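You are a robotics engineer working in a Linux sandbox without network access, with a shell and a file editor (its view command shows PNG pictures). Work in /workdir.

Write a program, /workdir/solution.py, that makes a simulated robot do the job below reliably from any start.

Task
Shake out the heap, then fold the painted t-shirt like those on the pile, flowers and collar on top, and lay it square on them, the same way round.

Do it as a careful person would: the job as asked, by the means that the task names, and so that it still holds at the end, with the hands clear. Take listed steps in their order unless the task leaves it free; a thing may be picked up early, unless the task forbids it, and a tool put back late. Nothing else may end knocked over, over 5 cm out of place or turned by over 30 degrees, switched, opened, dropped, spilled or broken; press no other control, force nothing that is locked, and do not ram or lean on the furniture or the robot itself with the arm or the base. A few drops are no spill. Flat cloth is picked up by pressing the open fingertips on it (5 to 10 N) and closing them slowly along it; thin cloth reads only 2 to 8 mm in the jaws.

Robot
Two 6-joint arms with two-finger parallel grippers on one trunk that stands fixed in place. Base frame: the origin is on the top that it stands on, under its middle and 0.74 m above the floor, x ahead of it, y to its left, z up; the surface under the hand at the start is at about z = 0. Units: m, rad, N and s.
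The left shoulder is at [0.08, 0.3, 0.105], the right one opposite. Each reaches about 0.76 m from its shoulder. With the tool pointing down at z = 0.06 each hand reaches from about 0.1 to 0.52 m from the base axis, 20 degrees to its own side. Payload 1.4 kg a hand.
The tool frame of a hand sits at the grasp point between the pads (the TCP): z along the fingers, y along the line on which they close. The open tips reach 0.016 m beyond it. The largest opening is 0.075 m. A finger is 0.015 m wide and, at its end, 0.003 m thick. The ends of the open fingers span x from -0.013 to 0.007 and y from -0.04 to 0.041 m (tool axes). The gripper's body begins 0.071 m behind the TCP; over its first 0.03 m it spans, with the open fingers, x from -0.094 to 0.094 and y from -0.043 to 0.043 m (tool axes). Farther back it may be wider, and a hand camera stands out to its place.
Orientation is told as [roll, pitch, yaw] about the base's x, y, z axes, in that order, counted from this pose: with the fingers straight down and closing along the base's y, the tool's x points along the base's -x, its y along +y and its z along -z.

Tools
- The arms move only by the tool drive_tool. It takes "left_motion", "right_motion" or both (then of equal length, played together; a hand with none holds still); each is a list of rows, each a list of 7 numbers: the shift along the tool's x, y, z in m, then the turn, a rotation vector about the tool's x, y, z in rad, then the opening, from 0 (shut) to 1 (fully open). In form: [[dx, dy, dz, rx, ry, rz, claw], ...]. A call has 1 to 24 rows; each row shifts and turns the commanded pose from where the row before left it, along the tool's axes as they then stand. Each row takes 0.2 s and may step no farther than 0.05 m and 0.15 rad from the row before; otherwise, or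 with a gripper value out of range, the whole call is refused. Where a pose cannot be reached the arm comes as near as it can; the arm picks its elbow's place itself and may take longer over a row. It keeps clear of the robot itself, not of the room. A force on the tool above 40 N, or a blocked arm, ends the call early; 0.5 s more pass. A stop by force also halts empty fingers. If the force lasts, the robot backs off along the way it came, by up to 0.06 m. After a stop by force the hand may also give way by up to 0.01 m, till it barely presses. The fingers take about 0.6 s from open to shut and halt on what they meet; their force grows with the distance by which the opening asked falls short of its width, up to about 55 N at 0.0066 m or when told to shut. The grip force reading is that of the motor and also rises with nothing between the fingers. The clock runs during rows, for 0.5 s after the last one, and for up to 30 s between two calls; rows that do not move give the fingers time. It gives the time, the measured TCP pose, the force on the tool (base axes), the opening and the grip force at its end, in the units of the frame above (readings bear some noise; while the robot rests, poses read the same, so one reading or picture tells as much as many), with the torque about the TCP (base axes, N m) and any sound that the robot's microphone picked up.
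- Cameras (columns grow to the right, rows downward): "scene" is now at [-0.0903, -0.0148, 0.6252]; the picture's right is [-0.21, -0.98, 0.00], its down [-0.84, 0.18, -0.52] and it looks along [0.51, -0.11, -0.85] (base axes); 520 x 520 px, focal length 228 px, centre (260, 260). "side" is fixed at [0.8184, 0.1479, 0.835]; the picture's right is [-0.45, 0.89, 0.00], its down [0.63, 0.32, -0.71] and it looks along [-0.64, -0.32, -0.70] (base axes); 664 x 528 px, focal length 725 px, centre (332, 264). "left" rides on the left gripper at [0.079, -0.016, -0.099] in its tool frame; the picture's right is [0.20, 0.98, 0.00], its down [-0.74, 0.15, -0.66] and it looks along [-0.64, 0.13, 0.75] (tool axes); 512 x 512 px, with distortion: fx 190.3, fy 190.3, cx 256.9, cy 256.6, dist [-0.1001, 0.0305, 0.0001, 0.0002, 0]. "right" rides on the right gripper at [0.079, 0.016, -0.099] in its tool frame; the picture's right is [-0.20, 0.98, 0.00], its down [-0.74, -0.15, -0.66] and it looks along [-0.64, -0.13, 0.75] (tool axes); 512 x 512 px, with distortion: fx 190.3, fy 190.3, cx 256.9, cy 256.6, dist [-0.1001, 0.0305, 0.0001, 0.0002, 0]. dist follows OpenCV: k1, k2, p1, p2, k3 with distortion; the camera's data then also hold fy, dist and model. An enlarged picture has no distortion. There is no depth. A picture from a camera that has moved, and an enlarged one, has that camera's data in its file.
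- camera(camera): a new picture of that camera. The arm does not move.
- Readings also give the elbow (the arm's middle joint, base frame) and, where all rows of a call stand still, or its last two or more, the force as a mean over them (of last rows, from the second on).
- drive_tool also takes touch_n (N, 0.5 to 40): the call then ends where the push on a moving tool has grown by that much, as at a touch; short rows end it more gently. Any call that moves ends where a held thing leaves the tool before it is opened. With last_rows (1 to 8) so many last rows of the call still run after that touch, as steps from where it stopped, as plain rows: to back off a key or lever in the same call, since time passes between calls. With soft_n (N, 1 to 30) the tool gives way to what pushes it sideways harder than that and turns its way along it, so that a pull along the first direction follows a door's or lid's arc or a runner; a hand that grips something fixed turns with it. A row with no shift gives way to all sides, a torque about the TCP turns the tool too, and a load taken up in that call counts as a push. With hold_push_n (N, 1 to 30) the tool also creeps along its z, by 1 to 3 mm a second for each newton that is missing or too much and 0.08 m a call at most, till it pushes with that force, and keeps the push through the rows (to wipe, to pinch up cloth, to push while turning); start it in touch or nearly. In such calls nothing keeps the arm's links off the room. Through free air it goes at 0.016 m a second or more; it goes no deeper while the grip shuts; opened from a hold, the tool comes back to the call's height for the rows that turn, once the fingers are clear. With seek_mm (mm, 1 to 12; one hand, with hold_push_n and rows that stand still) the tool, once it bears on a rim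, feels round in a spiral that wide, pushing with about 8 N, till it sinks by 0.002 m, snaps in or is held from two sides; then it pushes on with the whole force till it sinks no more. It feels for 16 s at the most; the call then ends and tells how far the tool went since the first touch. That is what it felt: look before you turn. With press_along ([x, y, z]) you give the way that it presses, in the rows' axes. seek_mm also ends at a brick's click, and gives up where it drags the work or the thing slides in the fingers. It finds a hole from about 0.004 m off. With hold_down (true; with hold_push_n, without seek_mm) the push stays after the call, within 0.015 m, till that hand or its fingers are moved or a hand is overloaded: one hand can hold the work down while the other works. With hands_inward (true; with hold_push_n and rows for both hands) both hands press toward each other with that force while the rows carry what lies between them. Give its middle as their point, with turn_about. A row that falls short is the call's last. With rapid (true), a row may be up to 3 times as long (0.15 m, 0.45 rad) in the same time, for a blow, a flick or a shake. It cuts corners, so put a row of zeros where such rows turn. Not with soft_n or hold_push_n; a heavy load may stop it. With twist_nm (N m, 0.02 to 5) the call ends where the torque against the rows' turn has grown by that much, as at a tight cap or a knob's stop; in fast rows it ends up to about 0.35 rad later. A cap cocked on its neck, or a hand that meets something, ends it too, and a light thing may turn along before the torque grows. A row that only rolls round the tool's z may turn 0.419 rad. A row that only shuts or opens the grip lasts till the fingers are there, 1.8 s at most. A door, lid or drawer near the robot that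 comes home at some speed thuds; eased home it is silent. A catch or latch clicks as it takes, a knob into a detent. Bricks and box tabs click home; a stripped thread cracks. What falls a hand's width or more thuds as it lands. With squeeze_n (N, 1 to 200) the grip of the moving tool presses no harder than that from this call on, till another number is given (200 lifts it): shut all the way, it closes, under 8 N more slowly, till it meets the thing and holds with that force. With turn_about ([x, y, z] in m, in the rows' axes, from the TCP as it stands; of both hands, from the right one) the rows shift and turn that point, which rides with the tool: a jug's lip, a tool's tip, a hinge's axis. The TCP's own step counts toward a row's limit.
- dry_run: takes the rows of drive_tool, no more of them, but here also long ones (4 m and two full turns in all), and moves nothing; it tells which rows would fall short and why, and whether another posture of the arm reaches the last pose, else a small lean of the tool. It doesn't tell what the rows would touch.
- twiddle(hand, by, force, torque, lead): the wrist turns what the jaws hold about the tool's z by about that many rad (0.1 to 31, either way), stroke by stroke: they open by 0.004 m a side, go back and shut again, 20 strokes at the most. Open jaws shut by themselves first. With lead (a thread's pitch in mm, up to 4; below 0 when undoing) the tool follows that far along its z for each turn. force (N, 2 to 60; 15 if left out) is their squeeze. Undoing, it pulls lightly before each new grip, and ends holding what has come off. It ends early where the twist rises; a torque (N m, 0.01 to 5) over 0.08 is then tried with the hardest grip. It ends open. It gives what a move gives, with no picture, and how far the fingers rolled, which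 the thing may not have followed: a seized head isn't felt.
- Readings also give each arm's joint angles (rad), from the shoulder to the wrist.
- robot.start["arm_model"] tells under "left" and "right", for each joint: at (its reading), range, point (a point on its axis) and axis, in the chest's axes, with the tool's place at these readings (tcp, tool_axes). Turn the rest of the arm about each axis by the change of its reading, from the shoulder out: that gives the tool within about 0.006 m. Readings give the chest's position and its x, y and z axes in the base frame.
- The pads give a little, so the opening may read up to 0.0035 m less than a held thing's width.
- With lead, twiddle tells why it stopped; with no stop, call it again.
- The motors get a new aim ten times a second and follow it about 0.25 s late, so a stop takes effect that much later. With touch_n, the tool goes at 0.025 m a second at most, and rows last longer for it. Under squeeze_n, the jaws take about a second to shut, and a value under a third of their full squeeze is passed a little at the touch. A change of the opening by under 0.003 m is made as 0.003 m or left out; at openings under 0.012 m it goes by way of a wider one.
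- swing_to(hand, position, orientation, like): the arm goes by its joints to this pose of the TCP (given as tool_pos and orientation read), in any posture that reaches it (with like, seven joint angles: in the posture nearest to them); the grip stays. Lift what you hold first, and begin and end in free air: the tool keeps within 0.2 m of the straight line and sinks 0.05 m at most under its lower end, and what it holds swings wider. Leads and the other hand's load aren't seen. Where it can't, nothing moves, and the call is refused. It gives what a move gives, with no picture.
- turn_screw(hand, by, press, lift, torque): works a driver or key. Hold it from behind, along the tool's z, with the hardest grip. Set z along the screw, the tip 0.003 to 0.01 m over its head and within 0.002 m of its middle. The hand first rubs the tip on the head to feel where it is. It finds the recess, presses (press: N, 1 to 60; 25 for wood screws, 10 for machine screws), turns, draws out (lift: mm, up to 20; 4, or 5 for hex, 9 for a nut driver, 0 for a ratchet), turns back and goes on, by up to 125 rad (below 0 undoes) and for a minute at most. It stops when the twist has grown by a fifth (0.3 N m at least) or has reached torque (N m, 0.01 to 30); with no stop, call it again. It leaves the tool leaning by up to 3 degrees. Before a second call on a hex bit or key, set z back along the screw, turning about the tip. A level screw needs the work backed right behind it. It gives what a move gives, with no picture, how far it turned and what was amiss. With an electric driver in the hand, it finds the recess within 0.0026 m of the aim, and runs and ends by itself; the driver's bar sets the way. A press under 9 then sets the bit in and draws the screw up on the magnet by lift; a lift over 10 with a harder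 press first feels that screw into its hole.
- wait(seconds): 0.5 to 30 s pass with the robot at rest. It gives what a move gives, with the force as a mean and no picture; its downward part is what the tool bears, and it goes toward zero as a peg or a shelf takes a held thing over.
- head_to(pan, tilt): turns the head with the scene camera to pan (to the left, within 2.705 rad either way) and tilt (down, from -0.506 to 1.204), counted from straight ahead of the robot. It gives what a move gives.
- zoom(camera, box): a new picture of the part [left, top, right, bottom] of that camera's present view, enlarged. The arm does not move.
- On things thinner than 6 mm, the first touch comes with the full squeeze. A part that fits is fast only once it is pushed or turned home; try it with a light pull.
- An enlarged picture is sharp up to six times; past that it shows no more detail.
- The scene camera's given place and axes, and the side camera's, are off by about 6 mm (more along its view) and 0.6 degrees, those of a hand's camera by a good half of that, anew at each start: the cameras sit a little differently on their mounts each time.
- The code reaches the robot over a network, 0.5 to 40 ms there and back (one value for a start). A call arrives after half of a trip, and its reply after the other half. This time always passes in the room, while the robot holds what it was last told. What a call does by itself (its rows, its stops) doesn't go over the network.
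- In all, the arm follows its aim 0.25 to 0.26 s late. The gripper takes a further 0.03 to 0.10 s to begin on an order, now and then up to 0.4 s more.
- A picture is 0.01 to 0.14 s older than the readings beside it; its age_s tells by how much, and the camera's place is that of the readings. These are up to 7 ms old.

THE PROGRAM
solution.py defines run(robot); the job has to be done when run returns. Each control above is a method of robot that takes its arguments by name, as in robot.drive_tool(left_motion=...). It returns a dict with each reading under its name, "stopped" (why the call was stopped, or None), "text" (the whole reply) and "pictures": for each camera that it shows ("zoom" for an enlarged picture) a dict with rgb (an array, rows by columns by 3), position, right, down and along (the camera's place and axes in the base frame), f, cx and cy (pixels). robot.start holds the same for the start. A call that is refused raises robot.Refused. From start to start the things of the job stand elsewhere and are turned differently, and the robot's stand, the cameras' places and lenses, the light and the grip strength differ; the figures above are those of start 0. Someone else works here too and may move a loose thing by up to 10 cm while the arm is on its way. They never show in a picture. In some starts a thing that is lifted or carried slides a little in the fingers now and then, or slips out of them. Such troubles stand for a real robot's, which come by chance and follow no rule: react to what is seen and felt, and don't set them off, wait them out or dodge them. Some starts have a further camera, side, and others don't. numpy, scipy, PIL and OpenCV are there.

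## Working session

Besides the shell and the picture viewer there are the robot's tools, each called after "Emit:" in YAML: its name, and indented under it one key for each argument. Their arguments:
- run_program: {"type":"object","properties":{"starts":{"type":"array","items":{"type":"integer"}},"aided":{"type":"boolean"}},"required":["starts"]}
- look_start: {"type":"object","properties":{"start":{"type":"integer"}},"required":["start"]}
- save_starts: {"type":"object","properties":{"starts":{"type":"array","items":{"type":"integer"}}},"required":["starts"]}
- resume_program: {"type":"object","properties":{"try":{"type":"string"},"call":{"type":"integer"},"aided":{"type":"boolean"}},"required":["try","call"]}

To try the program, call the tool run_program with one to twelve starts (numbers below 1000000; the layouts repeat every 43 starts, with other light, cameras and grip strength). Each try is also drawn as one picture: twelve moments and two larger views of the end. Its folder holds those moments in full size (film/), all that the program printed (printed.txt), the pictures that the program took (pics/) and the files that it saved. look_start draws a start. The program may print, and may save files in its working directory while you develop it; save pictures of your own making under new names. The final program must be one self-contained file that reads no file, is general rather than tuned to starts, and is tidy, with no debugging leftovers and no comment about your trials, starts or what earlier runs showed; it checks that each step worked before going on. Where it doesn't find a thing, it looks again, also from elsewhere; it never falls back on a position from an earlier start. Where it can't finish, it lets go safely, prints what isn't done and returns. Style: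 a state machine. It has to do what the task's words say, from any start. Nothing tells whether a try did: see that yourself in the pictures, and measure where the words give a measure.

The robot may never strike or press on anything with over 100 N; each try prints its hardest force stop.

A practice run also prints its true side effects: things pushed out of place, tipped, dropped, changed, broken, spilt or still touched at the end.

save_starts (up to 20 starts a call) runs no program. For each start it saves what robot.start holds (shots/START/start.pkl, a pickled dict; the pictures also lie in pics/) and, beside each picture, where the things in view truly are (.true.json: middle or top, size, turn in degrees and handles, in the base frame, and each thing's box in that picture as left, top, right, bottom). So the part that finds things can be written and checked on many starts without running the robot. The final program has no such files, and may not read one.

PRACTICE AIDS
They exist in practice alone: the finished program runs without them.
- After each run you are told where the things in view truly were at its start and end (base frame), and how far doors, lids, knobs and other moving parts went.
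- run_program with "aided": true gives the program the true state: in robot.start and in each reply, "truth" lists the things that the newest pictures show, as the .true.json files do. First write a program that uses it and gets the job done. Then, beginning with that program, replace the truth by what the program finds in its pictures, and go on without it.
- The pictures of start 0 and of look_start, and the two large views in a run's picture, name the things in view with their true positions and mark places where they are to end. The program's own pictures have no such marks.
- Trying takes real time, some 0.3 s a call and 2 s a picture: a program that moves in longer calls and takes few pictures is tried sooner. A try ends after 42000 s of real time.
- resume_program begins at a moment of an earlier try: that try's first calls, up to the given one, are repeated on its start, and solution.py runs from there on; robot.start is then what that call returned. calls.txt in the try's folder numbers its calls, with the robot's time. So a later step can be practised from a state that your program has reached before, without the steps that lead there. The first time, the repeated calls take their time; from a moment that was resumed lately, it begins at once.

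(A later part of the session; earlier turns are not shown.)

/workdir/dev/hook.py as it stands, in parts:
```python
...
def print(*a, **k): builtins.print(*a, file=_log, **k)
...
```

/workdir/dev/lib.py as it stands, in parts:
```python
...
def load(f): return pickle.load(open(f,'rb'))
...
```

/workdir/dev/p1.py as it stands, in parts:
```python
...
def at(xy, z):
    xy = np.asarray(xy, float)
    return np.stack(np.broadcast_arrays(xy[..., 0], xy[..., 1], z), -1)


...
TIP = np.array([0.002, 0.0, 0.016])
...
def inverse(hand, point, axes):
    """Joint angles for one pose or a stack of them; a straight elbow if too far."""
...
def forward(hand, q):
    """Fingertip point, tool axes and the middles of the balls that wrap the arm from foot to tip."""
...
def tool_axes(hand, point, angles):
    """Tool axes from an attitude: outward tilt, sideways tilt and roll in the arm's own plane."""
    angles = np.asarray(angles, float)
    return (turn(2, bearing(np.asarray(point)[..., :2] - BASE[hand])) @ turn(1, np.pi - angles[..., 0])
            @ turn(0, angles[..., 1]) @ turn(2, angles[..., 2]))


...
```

```bash
cd /workdir/dev; cat p5.py
```

```text
# ----------------------------------------------------------------- the job

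class Job(Bench):
    """The state machine: each state is a method that gives the next one."""
    FOLD = 0.092
    HALF = 0.222

    def __init__(self, robot):
        super().__init__(robot)
        self.folded_once = False
        self.rehangs = 0
        self.failed = []
        self.tried = []

    def survey(self):
        """Take the arms out of the way, find the errors of arms and camera, and find the pile."""
        cloth = np.zeros(self.grid.shape, bool)
        for _ in range(3):
            cloth |= self.eye.view().cloth & (self.room.inside(self.grid.xy) > 0)
            for hand in HANDS:
                self.arms.find_rest(hand, self.eye, at(self.grid.xy[morph(cloth, cv2.MORPH_DILATE, 12)][::150], 0.02))
            self.arms.park()
        calibrate(self.arms, self.eye)
        self.pile = Pile(self.eye, self.eye.view())
        for hand in HANDS:
            self.arms.find_rest(hand, self.eye, at(self.grid.xy[self.pile.distance(self.grid.xy) < 0.02][::100], 0.05))
        return self.judge

    def recover(self):
        self.put_down()
        return self.judge if self.pile else self.survey

    def judge(self):
        """Look how the shirt lies and choose what to do with it."""
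        self.arms.park()
        self.sight = sight = self.look()
        self.lie = lie = Lie(self.grid, sight.mask, sight.corners)
        choices = ((self.fold_side, self.folded_once and lie.misfit < 0.0045 and lie.side_fold() is not None),
                   (self.spread, lie.misfit < 0.0075),
                   (self.rehang, self.grid.area(sight.mask) > 0.045 and self.rehangs < 4))
        return next((state for state, fits in choices if fits and self.failed.count(state) < 2), self.shake_out)

    def laid(self, folded_once=False):
        self.release(*HANDS)
        self.folded_once, self.failed = folded_once, []
        return self.judge

    # Shaking out: the lowest point of hanging cloth is one of its corners.

    def pinch_corner(self, corners, hand, inset=0.02):
        """Pinch the first of the corners that the hand can take."""
        for point, inward, _ in corners:
            grips, cost = self.grips({hand: (at(point + inset * inward, 0), across(inward))})
            if cost < 4:
                self.tried.append(point)
                return self.pinch(grips)
        raise Setback("no corner of the shirt is in reach")

    def plan_trail(self, hand):
        """A way for one hand to lay the hanging shirt's tail where the other can pinch it; its site and cost."""
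        way = np.linspace([0.08, 0.0, 0.53], [-0.37, 0.0, 0.2], 4)
        tail = np.array([[0.0, 0.0, 0.0], [-0.1, 0.07, 0.0], [-0.1, -0.07, 0.0], [-0.2, 0.06, 0.0], [-0.2, -0.06, 0.0], [-0.28, 0.0, 0.0]])
        site, cost = self.site({hand: way}, tail, np.arange(-50, 51, 10) - 90 * SIDE[hand], {OTHER[hand]: tail[:3]})
        return {hand: site(way)}, site, cost

    def shake_out(self):
        """Hang the shirt from one hand, shake it, lay its tail on the table and pinch that with the other."""
        sight = self.sight
        self.folded_once, self.rehangs = False, 0

        def rank(corner):
            return 2 * corner[2] - norm(corner[0] - sight.middle) + sum(norm(corner[0] - old) < 0.03 for old in self.tried[-4:])

        plans = {hand: self.plan_trail(hand) for hand in HANDS}
        corners = [(self.eye.at_height(point, 0.015), inward, share) for point, inward, share in sorted(sight.corners, key=rank)]
        hand = min(HANDS, key=lambda hand: plans[hand][2] + self.room.hemmed_in[hand])
        ways, site, _ = plans[hand]
        self.pinch_corner(corners + [(sight.middle, heading(0.0), 1.0)], hand, 0.025)
        self.hoist(ways)
        self.shake(ways, 3)
        self.draw(ways, 0.07)
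        corners = [corner for corner in self.look().corners if norm(corner[0] - site.origin) < 0.3]
        self.pinch_corner(sorted(corners, key=lambda corner: 0.1 * corner[2] - corner[0] @ heading(site.angle))[:2], OTHER[hand])
        return self.lay_across

    def rehang(self):
        """Take the corner that hung lowest, which is a true one, and a sharp one next to it."""
        self.folded_once, self.rehangs = False, self.rehangs + 1
        corners = self.sight.corners[:7]
        pairs = [(one, other) for one in corners for other in corners if one is not other]
        if not pairs:
            return self.shake_out
        ends = max(pairs, key=lambda pair: norm(pair[0][0] - pair[1][0]))
        aside = across(unit(ends[1][0] - ends[0][0]))

        def rank(pair):
            (apex, _, sharp), (point, _, also_sharp) = pair
            return sharp + also_sharp + 2 * abs(norm(apex - point) - 0.34) - 2 * abs((apex - ends[0][0]) @ aside)

        for pair in sorted(pairs, key=rank)[:8]:
            grips, cost = self.grips_for_two([(at(point + 0.018 * inward, 0), across(inward)) for point, inward, _ in pair])
            if cost < 5 and norm(pair[0][0] - pair[1][0]) > 0.18:
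                self.pinch(grips)
                return self.lay_across
        return self.shake_out

    def lay_across(self):
        """Hang the shirt taut between both hands, shake it and lay it down."""
        span = self.stretch()
        height = np.interp(span, [0.35, 0.47], [0.47, 0.35])
        ways = {hand: np.linspace([height - 0.02, SIDE[hand] * span / 2, height], [0.0, SIDE[hand] * span / 2, 0.05], 4) for hand in HANDS}
        edge = ((0.02, 0.08), (0.02, span / 2), (0.14, 0.19), (height - 0.08, 0.16), (height - 0.08, 0.05))
        cloth = np.array([(x, side * y, 0) for side in (1, -1) for x, y in edge])
        later = {hand: np.array([[0.0, SIDE[hand] * span / 2, 0], [height - 0.12, SIDE[hand] * 0.12, 0]]) for hand in HANDS}
        ways = self.site(ways, cloth, np.arange(-80, 81, 8), later)[0].ways(ways)
        self.hoist(ways)
        self.shake(ways)
        self.draw(ways)
        return self.laid()

    # Spreading and folding

    def spot(self, name, side):
        """Where and how to pinch a point of the pattern, or None if it does not lie free."""
        lie, sight = self.lie, self.sight
        own = np.array(lie.SPOTS[name]) * [side, 1]
        if not lie.lies_free(own):
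            return None
        point, inner = lie.placed(lie.fit, np.array([own, own + 0.01 * np.array(lie.INWARD[name]) * [side, 1]]))
        if name == "shoulder":
            inward = unit(inner - point)
            return at(sight.rim[norm(sight.rim - point).argmin()] + 0.016 * inward, 0), across(inward)
        tip, inward, _ = min(sight.corners, key=lambda corner: norm(corner[0] - point))
        return (at(tip + 0.02 * inward, 0), across(inward)) if norm(tip - point) < 0.05 else None

    def spread(self):
        """Hang the shirt by one side and lay it down; if it comes to lie on its face, fold that side over too."""
        lie, options = self.lie, []
        for side in (1, -1):
            spots = self.spot("hem", side), self.spot("shoulder", side)
            if any(spot is None for spot in spots):
                continue
            inward = np.diff(lie.placed(lie.fit, np.array([[0.16 * side, -0.27], [0.15 * side, -0.27]])), axis=0)[0]
            for hem_hand in HANDS:
                grips, cost = self.grips({hem_hand: spots[0], OTHER[hem_hand]: spots[1]})
                flips = across(inward) @ (grips["left"][0] - grips["right"][0])[:2] < 0
                if cost < 6:
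                    options.append((0.3 * cost - 1.5 * flips + (hem_hand == "left"), hem_hand, grips, flips))
        if not options:
            return self.rehang
        _, hem_hand, grips, flips = min(options, key=lambda option: option[0])
        ways, overs = self.plan_spread(hem_hand)
        self.folded_once = False
        self.pinch(grips)
        self.hoist(ways)
        self.shake(ways)
        chest = np.mgrid[-0.08:0.08:0.008, -0.08:0.08:0.008].reshape(2, -1).T
        hem, top = ways[hem_hand][0], ways[OTHER[hem_hand]][0]
        on_its_face = self.eye.sees_flowers(top + (chest[:, :1] + 0.11) * unit(hem - top) + (chest[:, 1:] - 0.15) * UP)
        self.draw(ways)
        if flips and on_its_face:
            self.draw(overs, 0.035)
        return self.laid(flips and on_its_face)

    def plan_spread(self, hem_hand):
        """The hands' ways down and then back over the fold, at a site that also suits the later folds."""
        top = -SIDE[hem_hand]
        path = np.array([(0.29, 0.45), (0.15, 0.315), (0.01, 0.175), (-0.125, 0.035), (-0.085, 0.05), (-0.045, 0.02)])
        ways = {hem_hand: at(np.c_[path[:, 0], np.full(6, -0.2 * top)], path[:, 1]),
                OTHER[hem_hand]: at(np.c_[path[:, 0] + 0.005, np.full(6, 0.172 * top)], path[:, 1])}
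        cloth = np.array([(-0.12, 0.2), (-0.12, 0), (-0.12, -0.215), (0.03, -0.215), (0.16, -0.215), (0.16, -0.14), (0.16, -0.07),
                          (0.16, 0.0), (0.22, 0.03), (0.27, 0.115), (0.15, 0.18), (0.03, 0.215)]) * [1, top]
        later = {hem_hand: np.array([[0.146, -0.2 * top, 0]]), OTHER[hem_hand]: np.array([[0.23, 0.11 * top, 0]])}

        def trouble(site):
            costs = [self.grips_for_two([(site([x, y, 0]), heading(site.angle + np.pi / 2)) for x in (-0.062, 0.062)], 0.4)[1]
                     for y in (-0.2 * top, 0.17 * top)]
            return 0.3 * sum(max(cost - 2.5, 0) for cost in costs)

        ways = self.site(ways, at(cloth, 0), np.arange(-60, 91, 5), later, trouble)[0].ways(ways)
        return {hand: way[:4] for hand, way in ways.items()}, {hand: way[3:] for hand, way in ways.items()}

    def fold_side(self):
        """Fold the second side over."""
        lie = self.lie
        side = -lie.side_fold()
        spots = [self.spot(name, side) for name in ("hem", "cuff")]
        if any(spot is None for spot in spots):
            return self.spread
        grips, cost = self.grips_for_two(spots)
        outward = spun(np.array([side, 0.0]), lie.fit[2])
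        line = lie.fit[:2] @ outward + self.FOLD
        ends, more = self.grips({hand: (point + at(2 * (line - point[:2] @ outward) * outward, 0), axes[:2, 1])
                                 for hand, (point, axes) in grips.items()}, like=grips)
        if max(cost, more) > 8:
            return self.spread
        self.collar = spun(np.array([0.0, 1.0]), lie.fit[2])
        self.folded_once = False
        self.fold(grips, ends, 0.7)
        return self.fold_half

    def box(self, sight, height):
        """The folded shirt's frame, whose y points to the collar, and its half width and half length."""
        rim = self.eye.at_height(sight.rim, height)
        degrees = cv2.minAreaRect(rim.astype(np.float32))[2]
        angle = max(np.radians(degrees + np.arange(4) * 90), key=lambda angle: across(heading(angle)) @ self.collar)
        low, high = np.percentile(spun(rim, -angle), [4, 96], axis=0)
        return Site(spun((low + high) / 2, angle), angle), (high - low) / 2

    def fold_half(self):
        """Fold the hem up to the shoulders."""
        self.arms.park()
        self.sight = self.look()
        strip, (width, length) = self.box(self.sight, 0.008)
        along = across(heading(strip.angle))
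        grips, cost = self.grips_for_two([(strip([side * (width - 0.028), 0.012 - length, 0]), along) for side in (1, -1)], 0.4)
        way = 2 * (2 * length - self.HALF - 0.012)
        ends, more = self.grips({hand: (point + at(way * along, 0.012), along) for hand, (point, _) in grips.items()}, 0.4, grips)
        if max(cost, more) > 10:
            raise Setback("the hem is out of reach")
        self.fold(grips, ends, 0.65)
        return self.stack

    def stack(self):
        """Take the folded shirt by its fold and lay it on the pile, turning it onto its back."""
        self.arms.park()
        self.sight = self.look()
        packet, (_, length) = self.box(self.sight, 0.012)
        pile, half = Site(self.pile.middle, self.pile.angle), self.pile.size[1] / 2
        point = packet([0, 0.008 - length, 0])
        lay = pile(np.linspace([0, half + 0.03, self.pile.HEIGHT + 2 * half + 0.025], [0, 0.012 - half, self.pile.HEIGHT + 0.025], 4))
        spin = turn(2, pile.angle - packet.angle - np.pi)
        options = []
        for hand in HANDS:
            axes, costs = self.arms.pinch_options(hand, point, across(heading(packet.angle)), 0.01)
            for i in np.flatnonzero(costs < 5):
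                wishes = [attitude(hand, each, spin @ axes[i]) for each in lay]
                leans = [self.room.lean(hand, each, wish) for each, wish in zip(lay, wishes)]
                options.append((0.3 * costs[i] + sum(weight * norm(lean - wish) + 300 * fault for weight, wish, (lean, fault)
                                                      in zip((1, 1, 1, 2), wishes, leans)), hand, axes[i]))
        _, hand, axes = min(options, key=lambda option: option[0])
        self.pinch({hand: (point, axes)}, 0.05, above=0.06)
        up = packet([0, 0.6 * length, 2 * length + 0.09])
        self.arms.move(leg(0.04, **{hand: (up, None, None)}), leg(0.04, **{hand: (lay[0] + 0.03 * UP, spin @ axes, None)}))
        self.check_hold()
        self.hanging()
        self.arms.move(*[leg(0.03, **{hand: (each, spin @ axes, None)}) for each in lay])
        self.release(hand)
        return self.inspect

    def hanging(self):
        pass

    def inspect(self):
        self.arms.park()
        return None
```

```bash
cd /workdir/dev; cat mk.sh hook.py e3.py r.py e5.py lg.sh z.py mont.py fk.sh; wc -l fake.py
```

```text
#!/bin/bash
cd /workdir/dev; cat p[0-9].py hook.py "$@" > ../solution.py; python3 -m py_compile ../solution.py && echo built


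# ================================================================ development hooks
import builtins, os, re, time, pickle
np.set_printoptions(precision=3, suppress=True, linewidth=220)
_log = open('log.txt', 'w', buffering=1)
def print(*a, **k): builtins.print(*a, file=_log, **k)
START = int(re.findall(r'start(\d+)', os.getcwd())[-1])
class Spy:
    def __init__(s, robot):
        s._r = robot; s.start = robot.start; s.Refused = robot.Refused; s.n = 0; s.clock = 0; s.truth = robot.start.get('truth'); s.t0 = time.time()
    def __getattr__(s, name):
        def call(**k):
            t = time.time(); out = getattr(s._r, name)(**k); s.n += 1
            if out.get('truth'): s.truth = out['truth']
            if 'clock' in out:
                extra = [l for l in out['text'].split('\n') if not l.startswith(('left_', 'right_', 'chest', 'clock', 'head', 'stops so')) and 'joints allow' not in l]
                hs = [h for h in HANDS if h + '_motion' in k]
                print(f'  [{s.n} {name} wall {time.time()-t:.0f} dt {out["clock"]-s.clock:.1f} t {out["clock"]}]', *[f'{h[0].upper()} {out[h+"_tool_pos"]} F{out[h+"_wrist_force"]} w {out[h+"_grip_width"]}' for h in hs], *(['!!', extra] if extra else []))
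                s.clock = out['clock']
            return out
        return call
    def shirt(s):
        return next((t for t in s.truth or [] if t['name'].startswith('painted t')), None)
_count = [0]
def keep(name, im, obj=None):
    _count[0] += 1
    f = f'k{_count[0]:03d}_{name}'
    print('KEEP', f, obj['n'] if obj else '')
    cv2.imwrite(f + '.jpg', im[..., ::-1], [cv2.IMWRITE_JPEG_QUALITY, 92])
    if obj: pickle.dump(obj, open(f + '.pkl', 'wb'))
def _mark(im,g,lie):
    P=lambda c:np.round(g.cell(c)[...,::-1]).astype(np.int32)
    for p in P(lie.placed(lie.fit,lie.RIM)): cv2.circle(im,tuple(p.tolist()),1,(255,255,0),-1)
def _plain(o,skip): return {k:v for k,v in vars(o).items() if k not in skip}
class Dev(Job):
    def __init__(s,robot):
        s.robot=robot;super().__init__(robot);s.state='start'
    @classmethod
    def resumed(cls,robot,run,pkl):
        c=pickle.load(open(f'/workdir/runs/{run}/cal.pkl','rb'));d=pickle.load(open(f'/workdir/runs/{run}/{pkl}.pkl','rb'));pickle.dump(c,open('cal.pkl','wb'))
        def init(e,robot):
            e.robot=robot;e.error,e.table_blue,e.whole=c['err'],c['tb'],c['whole'];r=c['room'];e.room=Room(r['normals'],r['offsets'],r['walled'])
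        Eye.__init__=init
        if 'arms' in d: robot.start=dict(d['arms']['reply'])
        s=cls(robot);robot.n=d['n'];s.arms.error=c['aerr'];s.pile=Pile.__new__(Pile);vars(s.pile).update(d['pile']);s.pile.eye=s.eye
        if 'arms' in d: vars(s.arms).update(d['arms']);vars(s).update(d['job'])
        else:
            for h in HANDS: s.arms.rests[h]=s.arms.pose(h);s.arms.jaw[h]=0.04
        return s
    def look(s):
        g=super().look();t=s.robot.shirt()
        im=g.view.rgb.copy();P=lambda c:tuple(s.grid.cell(c)[::-1].astype(int).tolist())
        for c,d,_ in g.corners: cv2.circle(im,P(c),7,(255,0,255),1)
        cv2.drawContours(im,cv2.findContours(s.pile.mask(s.grid).astype('u1'),0,1)[0],-1,(0,255,0),1)
        txt=''
        if s.state=='judge' and s.grid.area(g.mask)>0.05:
            lie=Lie(s.grid,g.mask,g.corners);_mark(im,s.grid,lie);txt=f'{lie.misfit*1000:.1f}'
        if t:
            for i,c in enumerate(t['own_corners']+[t['neck']]): cv2.circle(im,P(c),3,[(255,0,0),(255,0,0),(0,255,0),(0,255,0),(255,255,255)][i],-1)
            print('TRUTH',t['own_corners'],t['neck'],t['lies_open'],t['top_z'])
        print('LOOK',s.state,txt,'area',round(s.grid.area(g.mask),3),'pile',s.pile.middle,round(np.degrees(s.pile.angle)))
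        im=im[70:440,110:530].copy();cv2.putText(im,f's{START} {txt}',(290,16),0,0.55,(200,0,0),2)
        s.save(im,g.view.picture)
        return g
    def save(s,im,pic):
        keep(s.state,im,dict(pic=pic,truth=s.robot.truth,pile=_plain(s.pile,['eye']),n=s.robot.n,
            arms=dict(_plain(s.arms,['robot','room','reach']),reply={k:v for k,v in s.arms.reply.items() if k!='pictures'}),job={k:v for k,v in vars(s).items() if k in('collar','folded_once','rehangs','holding')}))
    def survey(s):
        out=super().survey();eye,arms=s.eye,s.arms
        pickle.dump(dict(err=eye.error,aerr=arms.error,tb=eye.table_blue,room=vars(eye.room),whole=eye.whole,pile=_plain(s.pile,['eye'])),open('cal.pkl','wb'))
        return out
    def site(s,*a):
        t=time.process_time();o=super().site(*a);print('SITE',list(a[0]),o[0].origin,np.degrees(o[0].angle).round(),round(o[1],2),'cpu',round(time.process_time()-t,2));return o
    def snap(s,name='hang'):
        keep(name,s.robot.camera(camera='scene')['pictures']['scene']['rgb'][:400,60:460])
    def shake(s,ways,*a):
        super().shake(ways,*a)
        if len(ways)==2 and SNAP: s.snap()
    def stretch(s):
        o=super().stretch();print('SPAN',round(o,3));return o
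    def box(s,*a):
        o=super().box(*a);print('BOX',o[0].origin,np.degrees(o[0].angle).round(),2*o[1]);return o
    def hanging(s):
        p=s.arms.pose(next(iter(s.holding)))[0]
        keep('carry',s.eye.close_up([p+[x,y,z] for x in(-.15,.15) for y in(-.15,.15) for z in(0.03,-0.3)])['rgb'])
    def inspect(s):
        s.arms.park();pic=s.eye.view(s.pile.middle,0.22).picture;t=s.robot.shirt()
        if t:
            o=lambda c:np.r_[(np.array(c[:2])-s.pile.middle)@s.pile.axes,c[2]].round(3)
            print('FINAL',t,'\n  own',[o(c) for c in t['own_corners']+[t['neck']]])
        s.save(pic['rgb'],pic)
        return super().inspect()
    def pinch(s,grips,*a,**k):
        print('PINCH',{h:(p[:2],attitude(h,p,R).round(2)) for h,(p,R) in grips.items()});super().pinch(grips,*a,**k)
_plan,_best=Arms.plan,Arms.move_best
_faults=[]
def _logged(s,legs,*a):
    out=_plan(s,legs,*a);_faults.append((round(float(out[2]),3),{h:w[-1][0].round(2) for h,w in out[0].items()}))
    return out
def _moved(s,routes,**k):
    _faults.clear()
    try: _best(s,routes,**k)
    finally:
        if _faults[-1][0]>0.004: print('  faults',[f for f,_ in _faults],_faults[0][1])
Arms.plan,Arms.move_best=_logged,_moved
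SNAP=True
def drive(job,state,steps,until=()):
    import traceback
    for _ in range(steps):
        if state is None or state.__name__ in until: break
        job.state=state.__name__;print('STATE',job.state,'call',job.robot.n,'t',job.robot.clock,'wall',round(time.time()-job.robot.t0))
        try: state=state()
        except Setback as e:
            print('SETBACK',e);job.failed.append(state);state=job.recover if job.failed.count(job.recover)<3 else None
        except Exception:
            print(traceback.format_exc());break
        if time.time()-job.robot.t0>WALL and job.state=='judge': break
WALL=3000
def run(robot):
    job=Dev.resumed(Spy(robot),'015_start21','k018_judge')
    drive(job,job.judge,8)
WALL=3000
def run(robot):
    job=Dev(Spy(robot))
    drive(job,job.survey,30)
#!/bin/bash
# usage: lg.sh folder...
for f in "$@"; do echo "=== $f"; grep -v '^  \[.*[0-9]$\|KEEP' $f/log.txt | cut -c1-${W:-200}; done
import sys,pickle,cv2,numpy as np
from mont import mont
ims=[]
for f in sys.argv[3:]:
    d=pickle.load(open(f,'rb'));im=d['pic']['rgb'][...,::-1]
    b=cv2.morphologyEx((im[...,0].astype(int)-im[...,2]>45).astype('u1'),cv2.MORPH_OPEN,np.ones((3,3)))
    n,l,st,c=cv2.connectedComponentsWithStats(b);x,y,w,h,_=st[1+st[1:,4].argmax()];r=max(w,h)//2+12;cx,cy=x+w//2,y+h//2
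    im=im[max(cy-r,0):cy+r,max(cx-r,0):cx+r]
    ims.append(np.clip(im*1.35,0,255).astype('u1'))
mont(ims,'m.png',int(sys.argv[1]),int(sys.argv[2]))
import sys,cv2,numpy as np,os
def mont(files,out,cols=3,size=520):
    ims=[]
    for f in files:
        im=cv2.imread(f) if isinstance(f,str) else f
        k=size/max(im.shape[:2]);im=cv2.resize(im,None,fx=k,fy=k,interpolation=cv2.INTER_AREA if k<1 else cv2.INTER_CUBIC)
        c=np.zeros((size,size,3),'u1');c[:im.shape[0],:im.shape[1]]=im[:size,:size]
        if isinstance(f,str): cv2.putText(c,os.path.basename(f)[:-4],(4,16),0,0.55,(0,0,255),2)
        ims.append(c)
    while len(ims)%cols: ims.append(ims[0]*0)
    cv2.imwrite(out,np.vstack([np.hstack(ims[i:i+cols]) for i in range(0,len(ims),cols)]))
if __name__=='__main__':
    mont(sys.argv[3:],'/workdir/dev/m.png',int(sys.argv[1]),int(sys.argv[2]))
#!/bin/bash
# usage: fk.sh lines starts...
n=$1; shift
for s in "$@"; do t=$(date +%s); python3 /workdir/dev/fake.py $s 2>&1 | tail -4; echo "== $s $(( $(date +%s)-t ))s"; grep -v '^  \[\|KEEP\|TRUTH\|^LOOK' /tmp/fake_start$s/log.txt | cut -c1-150|head -$n; done
33 fake.py
```

```bash
cd /workdir; ls runs/017_start21 runs/017_start21/film; cat runs/017_start21/log.txt | cut -c1-220; tail -40 runs/017_start21/calls.txt | cut -c1-160; cat runs/017_start21/printed.txt | tail
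```

```text
runs/017_start21:
cal.pkl
calls.txt
film
film.png
k001_judge.jpg
k001_judge.pkl
k002_hang.jpg
k003_judge.jpg
k003_judge.pkl
k004_fold_half.jpg
k004_fold_half.pkl
k005_stack.jpg
k005_stack.pkl
k006_judge.jpg
k006_judge.pkl
log.txt
pics
printed.txt
solution.py

runs/017_start21/film:
00_0s.png
01_19s.png
02_39s.png
03_52s.png
04_71s.png
05_92s.png
06_111s.png
07_136s.png
08_165s.png
09_185s.png
10_215s.png
11_253s.png
STATE judge call 120 t 0 wall 3
TRUTH [[0.362, -0.207, 0.006], [0.435, -0.204, 0.012], [0.449, 0.151, 0.004], [0.218, 0.082, 0.011]] [0.188, 0.146, 0.002] 0.57 0.042
LOOK judge 3.8 area 0.086 pile [0.623 0.218] 184
KEEP k001_judge 121
STATE spread call 121 t 0 wall 5
SITE ['right', 'left'] [0.285 0.   ] 30.0 0.01 cpu 0.35
PINCH {'right': (array([ 0.432, -0.186]), array([ 0.  , -0.  ,  0.73])), 'left': (array([0.337, 0.162]), array([ 0.  , -0.  ,  0.92]))}
  [122 drive_tool wall 2 dt 188.3 t 188.3] L [0.3363, 0.1566, 0.066] F[0.7, -0.4, 2.2] w 0.0403 R [0.4382, -0.1903, 0.0621] F[1.4, 0.6, 0.1] w 0.04
  [123 drive_tool wall 7 dt 1.5 t 189.8] L [0.3353, 0.1552, 0.0171] F[1.0, 0.0, 9.6] w 0.0403 R [0.4353, -0.1913, 0.0165] F[4.3, 1.4, 10.7] w 0.04
  [124 drive_tool wall 66 dt 7.8 t 197.6] L [0.334, 0.1561, 0.0166] F[-0.7, 0.6, 7.9] w 0.003 R [0.4326, -0.1928, 0.0163] F[-1.6, -0.3, 10.3] w 0.0019
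  [125 drive_tool wall 11 dt 1.1 t 198.7] L [0.3322, 0.1566, 0.0405] F[1.8, -1.0, -0.2] w 0.003 R [0.4307, -0.1924, 0.0374] F[-0.1, -0.4, -1.3] w 0.0019
  [126 drive_tool wall 22 dt 2.5 t 201.2] L [0.4425, 0.2852, 0.4553] F[-1.3, -1.5, -3.9] w 0.003 R [0.6268, -0.0354, 0.4446] F[-6.2, -2.1, -4.8] w 0.0019
  [127 drive_tool wall 17 dt 2.6 t 203.8] L [0.441, 0.2821, 0.4544] F[-0.2, -1.9, -2.9] w 0.003 R [0.6266, -0.0351, 0.4422] F[-2.7, -0.3, -1.9] w 0.0019
KEEP k002_hang 
  [130 drive_tool wall 26 dt 3.1 t 206.9] L [0.0935, 0.0867, 0.0571] F[0.0, 2.5, -0.4] w 0.0026 R [0.2885, -0.2343, 0.0479] F[1.8, -0.2, 1.3] w 0.0019
  [131 drive_tool wall 13 dt 1.4 t 208.3] L [0.1623, 0.124, 0.0421] F[-1.1, 0.7, 0.6] w 0.0026 R [0.3516, -0.1975, 0.0335] F[1.8, 0.4, -0.1] w 0.0019
  [132 drive_tool wall 13 dt 1.5 t 209.8] L [0.1616, 0.1278, 0.0986] F[-1.5, 1.3, -2.6] w 0.0396 R [0.3514, -0.1983, 0.0906] F[1.9, 0.2, -0.7] w 0.0396
STATE judge call 132 t 209.8 wall 184
  [133 drive_tool wall 1 dt 1.4 t 211.2] L [0.3569, 0.3206, 0.1737] F[0.2, 0.2, -0.3] w 0.0396 R [0.5753, -0.1985, 0.1738] F[1.3, 0.7, 1.6] w 0.0396
TRUTH [[0.498, -0.098, 0.002], [0.362, -0.197, 0.016], [0.191, 0.095, 0.005], [0.403, 0.218, 0.001]] [0.172, 0.173, 0.002] 0.73 0.029
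LOOK judge 3.7 area 0.11 pile [0.623 0.218] 184
KEEP k003_judge 134
STATE fold_side call 134 t 211.2 wall 186
PINCH {'left': (array([0.417, 0.218]), array([ 0. , -0. , -0.6])), 'right': (array([ 0.512, -0.078]), array([0.25, 0.2 , 0.66]))}
  [135 drive_tool wall 1 dt 2.1 t 213.3] L [0.4188, 0.2138, 0.069] F[0.4, 0.9, 1.8] w 0.0396 R [0.5161, -0.0792, 0.0667] F[5.7, 4.1, 2.0] w 0.0396
  [136 drive_tool wall 8 dt 1.5 t 214.8] L [0.4181, 0.2133, 0.0168] F[2.5, 0.1, 9.1] w 0.0396 R [0.5119, -0.0801, 0.0209] F[0.8, 1.7, 11.0] w 0.0396
  [137 drive_tool wall 20 dt 2.4 t 217.2] L [0.4183, 0.2128, 0.0168] F[-0.1, 0.8, 6.1] w 0.0019 R [0.5168, -0.0811, 0.0201] F[-3.7, -1.9, 8.2] w 0.0022
  [138 drive_tool wall 10 dt 1.1 t 218.3] L [0.4148, 0.2133, 0.0413] F[-0.2, -0.2, -1.7] w 0.0019 R [0.5089, -0.0864, 0.0379] F[1.6, 1.2, 0.7] w 0.0022
  [139 drive_tool wall 29 dt 2.8 t 221.1] L [0.2, 0.0703, 0.0431] F[2.1, -1.7, 0.3] w 0.0019 R [0.4435, -0.1309, 0.0347] F[2.8, 1.9, 0.3] w 0.0022
  [140 drive_tool wall 21 dt 1.5 t 222.6] L [0.1973, 0.0716, 0.0984] F[0.5, 0.2, -2.4] w 0.04 R [0.4406, -0.1336, 0.09] F[-4.0, -1.5, -2.2] w 0.0403
STATE fold_half call 140 t 222.6 wall 276
  [141 drive_tool wall 6 dt 1.5 t 224.1] L [0.3558, 0.3194, 0.173] F[-3.0, -1.0, -3.1] w 0.04 R [0.5801, -0.1982, 0.1712] F[1.0, 1.0, 0.7] w 0.0403
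TRUTH [[0.442, -0.111, 0.025], [0.378, -0.189, 0.016], [0.194, 0.093, 0.005], [0.197, 0.067, 0.04]] [0.174, 0.174, 0.002] 0.48 0.048
LOOK fold_half  area 0.072 pile [0.623 0.218] 184
KEEP k004_fold_half 142
BOX [0.285 0.004] 37.0 [0.186 0.421]
PINCH {'left': (array([ 0.456, -0.116]), array([0.55, 0.51, 0.67])), 'right': (array([ 0.352, -0.194]), array([ 0.2 , -0.06, -0.29]))}
  [143 drive_tool wall 2 dt 2.8 t 226.9] L [0.4536, -0.1076, 0.0653] F[6.0, -3.9, 0.9] w 0.04 R [0.3578, -0.1981, 0.0578] F[3.4, 1.1, 0.4] w 0.0403
  [144 drive_tool wall 15 dt 1.5 t 228.4] L [0.4664, -0.1294, 0.024] F[4.0, -1.4, 7.5] w 0.04 R [0.3522, -0.1996, 0.0205] F[-0.2, -2.1, 16.7] w 0.0403
  [145 drive_tool wall 27 dt 2.4 t 230.8] L [0.4641, -0.1325, 0.0225] F[-3.2, 1.8, 7.8] w 0.0048 R [0.3513, -0.1937, 0.0199] F[-4.1, -1.0, 14.5] w 0.0056
  [146 drive_tool wall 17 dt 1.8 t 232.6] L [0.4521, -0.1109, 0.0411] F[-2.3, 0.9, -1.1] w 0.0022 R [0.3499, -0.1992, 0.036] F[-0.4, -0.4, -0.8] w 0.003
  [147 drive_tool wall 34 dt 3.9 t 236.5] L [0.2285, 0.177, 0.0524] F[0.4, -0.4, -0.1] w 0.0019 R [0.1379, 0.1067, 0.0476] F[0.4, 0.0, -0.4] w 0.003
  faults [0.009] {'left': array([0.23, 0.18, 0.03]), 'right': array([0.13, 0.11, 0.03])}
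  [148 drive_tool wall 14 dt 1.5 t 238.0] L [0.2268, 0.1811, 0.1094] F[-1.2, -0.2, -1.7] w 0.0403 R [0.1385, 0.1073, 0.0991] F[0.0, -1.7, -2.2] w 0.0396
STATE stack call 148 t 238.0 wall 391
  [149 drive_tool wall 6 dt 2.8 t 240.8] L [0.3524, 0.3265, 0.1719] F[-1.2, -0.2, -2.0] w 0.0403 R [0.58, -0.2004, 0.171] F[3.5, 1.3, 2.8] w 0.0396
TRUTH [[0.184, 0.199, 0.009], [0.138, 0.131, 0.028], [0.216, 0.081, 0.005], [0.202, 0.056, 0.038]] [0.196, 0.161, 0.002] 0.25 0.052
LOOK stack  area 0.038 pile [0.623 0.218] 184
KEEP k005_stack 150
BOX [0.23  0.089] 39.0 [0.182 0.222]
PINCH {'left': (array([0.295, 0.009]), array([-0.01, -0.84, -1.58]))}
  [151 drive_tool wall 1 dt 2.0 t 242.8] L [0.2834, 0.0022, 0.0736] F[-0.2, 0.8, 0.1] w 0.0503
  [152 drive_tool wall 11 dt 1.7 t 244.5] L [0.2885, 0.0024, 0.017] F[-3.2, 2.3, 10.0] w 0.0503
  [153 drive_tool wall 29 dt 2.8 t 247.3] L [0.2902, 0.0083, 0.0182] F[-0.8, 3.7, 0.6] w 0.007 !! ['stopped in row 6 (left hand): the held thing left the tool; the commanded pose is now the measured one']
  [154 drive_tool wall 11 dt 1.1 t 248.4] L [0.2906, 0.007, 0.0143] F[-2.1, 1.6, 11.7] w 0.003
  [155 drive_tool wall 10 dt 1.1 t 249.5] L [0.2841, 0.0032, 0.0265] F[0.1, 1.4, -0.6] w 0.003
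  faults [0.358] {'left': array([0.63, 0.08, 0.32])}
SETBACK the arms have no clear way
STATE recover call 155 t 249.5 wall 460
  [156 drive_tool wall 10 dt 1.6 t 251.1] L [0.2852, 0.0011, 0.0673] F[0.4, 0.7, -0.8] w 0.04
STATE judge call 156 t 251.1 wall 470
  [157 drive_tool wall 1 dt 1.7 t 252.8] L [0.3574, 0.3243, 0.1613] F[-0.5, -0.3, -1.6] w 0.04
TRUTH [[0.196, 0.191, 0.002], [0.146, 0.122, 0.025], [0.225, 0.075, 0.005], [0.213, 0.048, 0.038]] [0.203, 0.154, 0.002] 0.25 0.051
LOOK judge  area 0.038 pile [0.623 0.218] 184
KEEP k006_judge 158
119 182.8 s drive_tool
120 182.8 s zoom
121 185.4 s zoom
122 188.3 s drive_tool
123 189.8 s drive_tool
124 197.6 s drive_tool
125 198.7 s drive_tool
126 201.2 s drive_tool
127 203.8 s drive_tool
128 203.8 s camera
129 203.9 s zoom
130 206.9 s drive_tool
131 208.3 s drive_tool
132 209.8 s drive_tool
133 211.2 s drive_tool
134 211.3 s zoom
135 213.3 s drive_tool
136 214.8 s drive_tool
137 217.2 s drive_tool
138 218.3 s drive_tool
139 221.1 s drive_tool
140 222.6 s drive_tool
141 224.1 s drive_tool
142 224.2 s zoom
143 226.9 s drive_tool
144 228.4 s drive_tool
145 230.8 s drive_tool
146 232.6 s drive_tool
147 236.5 s drive_tool
148 238.0 s drive_tool
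149 240.8 s drive_tool
150 240.8 s zoom
151 242.8 s drive_tool
152 244.5 s drive_tool
153 247.3 s drive_tool
154 248.4 s drive_tool
155 249.5 s drive_tool
156 251.1 s drive_tool
157 252.8 s drive_tool
158 252.9 s zoom
```

View /workdir/dev/m.png

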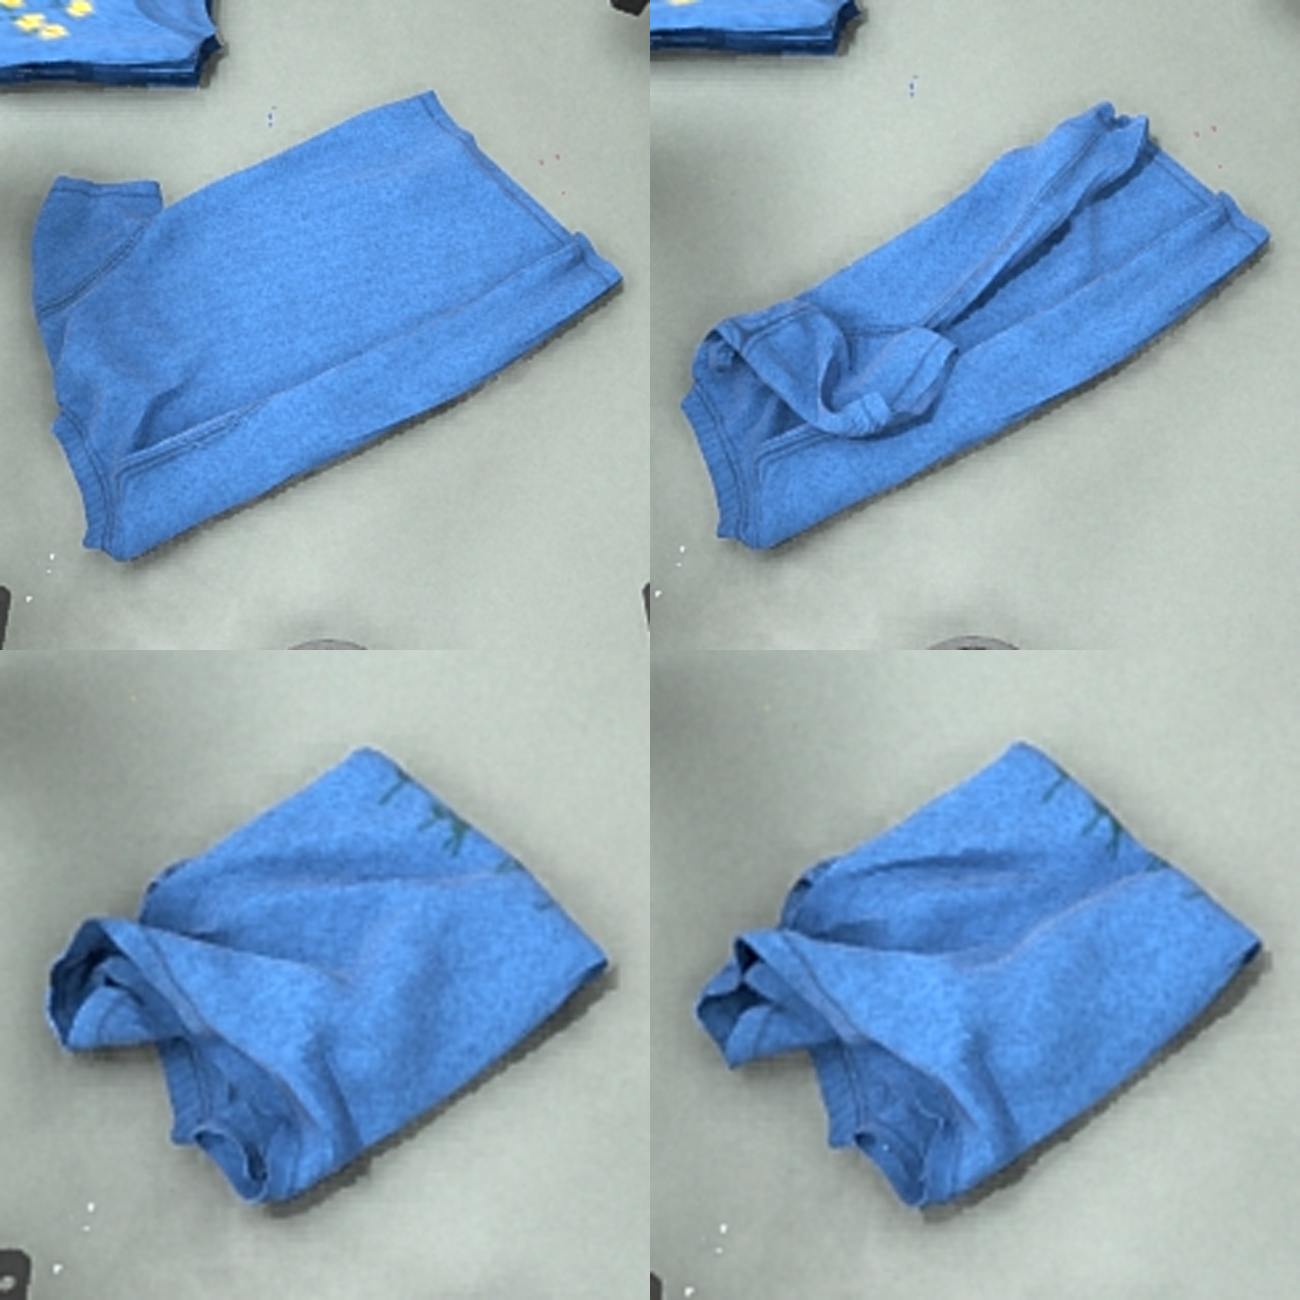

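View /workdir/start0/pics/000_side.png

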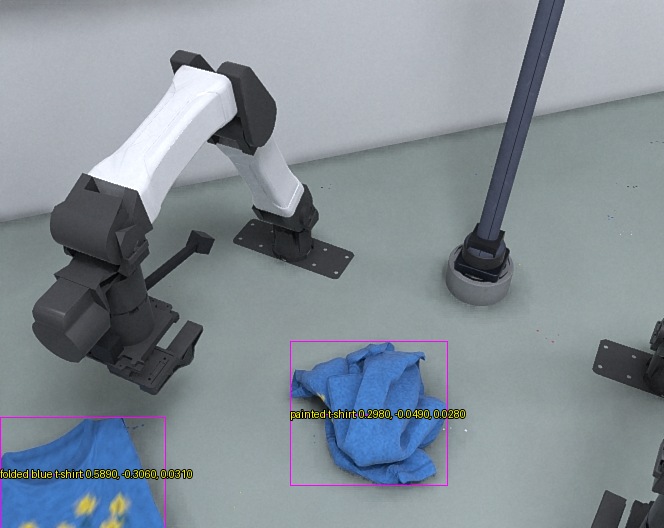

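```bash
cd /workdir/dev; cat > t21.py <<'E'
import re,glob,numpy as np
exec(open('p1.py').read())
np.set_printoptions(precision=3,suppress=True,linewidth=200)
K=np.array([80,80,80,10,10,10.])
rows=[]
for f in sorted(glob.glob('../runs/01[4-7]*/log.txt')):
    L=open(f).read().split('\n')
    for i,l in enumerate(L):
        if not l.startswith('PINCH'): continue
        g=eval(l[6:].replace('array','np.array'))
        mv=[m for m in L[i+1:i+6] if m.startswith('  [') and 'drive_tool' in m]
        if len(mv)<4 or any('!!' in m for m in mv[:4]): continue
        for h,(p,a) in g.items():
            P=[]
            for m in mv[:4]:
                r=re.search(h[0].upper()+r' (\[.*?\]) F(\[.*?\])',m)
                if r: P.append((np.array(eval(r[1])),np.array(eval(r[2]))))
            if len(P)<4: continue
            pt=at(p,0);R=tool_axes(h,pt,a);q=inverse(h,pt,R)
            J=(forward(h,q+0.01*np.eye(6))[0]-forward(h,q)[0])/0.01
            d=(J.T/K)@J[:,2]*7
            obs=(P[1][0]-P[3][0])[:2]
            rows.append((np.degrees(np.arccos(-R[2,2])),*d,*obs,P[1][1][2],*(P[3][0]+R@TIP-pt)[:2],*(P[2][0]+R@TIP-pt)[:2]))
rows=np.array(rows);rows=rows[np.argsort(-rows[:,0])]
print(len(rows));print(rows[:14]);
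print('fit',np.sum(rows[:,1:3]*rows[:,4:6])/np.sum(rows[:,1:3]**2), 'rms',np.sqrt((rows[:,4:6]**2).mean()),np.sqrt(((rows[:,4:6]-rows[:,1:3])**2).mean()))
E
python3 t21.py; cat ../runs/017_start21/printed.txt; python3 - <<'E'
import pickle
d=pickle.load(open('/workdir/runs/017_start21/k005_stack.pkl','rb'))
for t in d['truth']: print(t)
E
```

```text
57
[[41.924  0.015 -0.022  0.044  0.014 -0.018  7.5   -0.004 -0.004  0.008 -0.026]
 [24.029  0.004 -0.021  0.025  0.    -0.015 11.3    0.005 -0.008  0.013 -0.032]
 [18.268  0.007  0.014  0.029  0.001  0.    12.3    0.003  0.012  0.001  0.016]
 [18.268  0.015  0.006  0.028  0.003  0.006 11.    -0.    -0.009  0.008 -0.004]
 [18.195  0.005  0.015  0.028  0.003  0.005  8.9   -0.001 -0.004 -0.     0.004]
 [18.195  0.006 -0.014  0.028  0.002 -0.004 11.5   -0.006  0.004 -0.005 -0.001]
 [17.829  0.001 -0.014  0.01  -0.003 -0.006 24.     0.005 -0.012  0.016 -0.036]
 [12.24  -0.009 -0.005  0.01   0.002  0.002 15.5    0.002  0.01  -0.001  0.005]
 [11.957  0.011  0.004  0.012  0.002 -0.    16.7   -0.001 -0.004  0.     0.001]
 [11.903  0.01   0.005  0.026 -0.     0.004  9.9   -0.    -0.008 -0.002 -0.01 ]
 [11.792  0.005  0.01   0.025 -0.     0.002 11.1    0.003 -0.007  0.002 -0.005]
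 [11.683  0.005  0.01   0.025  0.003  0.002 13.9   -0.001 -0.008 -0.002 -0.001]
 [ 6.195  0.004  0.005  0.023  0.     0.001 10.4   -0.     0.002 -0.003  0.004]
 [ 6.195  0.004  0.005  0.024  0.002 -0.001 11.1    0.006 -0.002  0.004 -0.003]]
fit 0.38512557940639214 rms 0.003421769830355312 0.0043898061246030054
{'name': 'painted t-shirt', 'centre': [0.232, 0.069, 0.017], 'corners': [[0.218, 0.209, 0.009], [0.11, 0.106, 0.016], [0.226, -0.057, 0.021], [0.349, 0.058, 0.009]], 'top_z': 0.052, 'own_corners': [[0.184, 0.199, 0.009], [0.138, 0.131, 0.028], [0.216, 0.081, 0.005], [0.202, 0.056, 0.038]], 'lies_open': 0.25, 'neck': [0.196, 0.161, 0.002]}
{'name': 'folded blue t-shirt', 'centre': [0.617, 0.208, 0.031], 'size': [0.189, 0.229, 0.021], 'yaw': -176.0, 'tilt': 0, 'foot_top_z': [0.021, 0.042]}
{'name': 'folded blue t-shirt', 'centre': [0.623, 0.204, 0.01], 'size': [0.189, 0.229, 0.021], 'yaw': -179.0, 'tilt': 0, 'foot_top_z': [0.0, 0.021]}
{'name': 'teal painted ornament', 'centre': [0.522, -0.405, 0.59], 'size': [0.06, 0.06, 0.24], 'yaw': 180.0, 'tilt': 0, 'foot_top_z': [0.47, 0.71]}
{'name': 'pink painted ornament', 'centre': [0.412, -0.405, 0.56], 'size': [0.068, 0.068, 0.18], 'yaw': -110.0, 'tilt': 0, 'foot_top_z': [0.47, 0.65]}
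```

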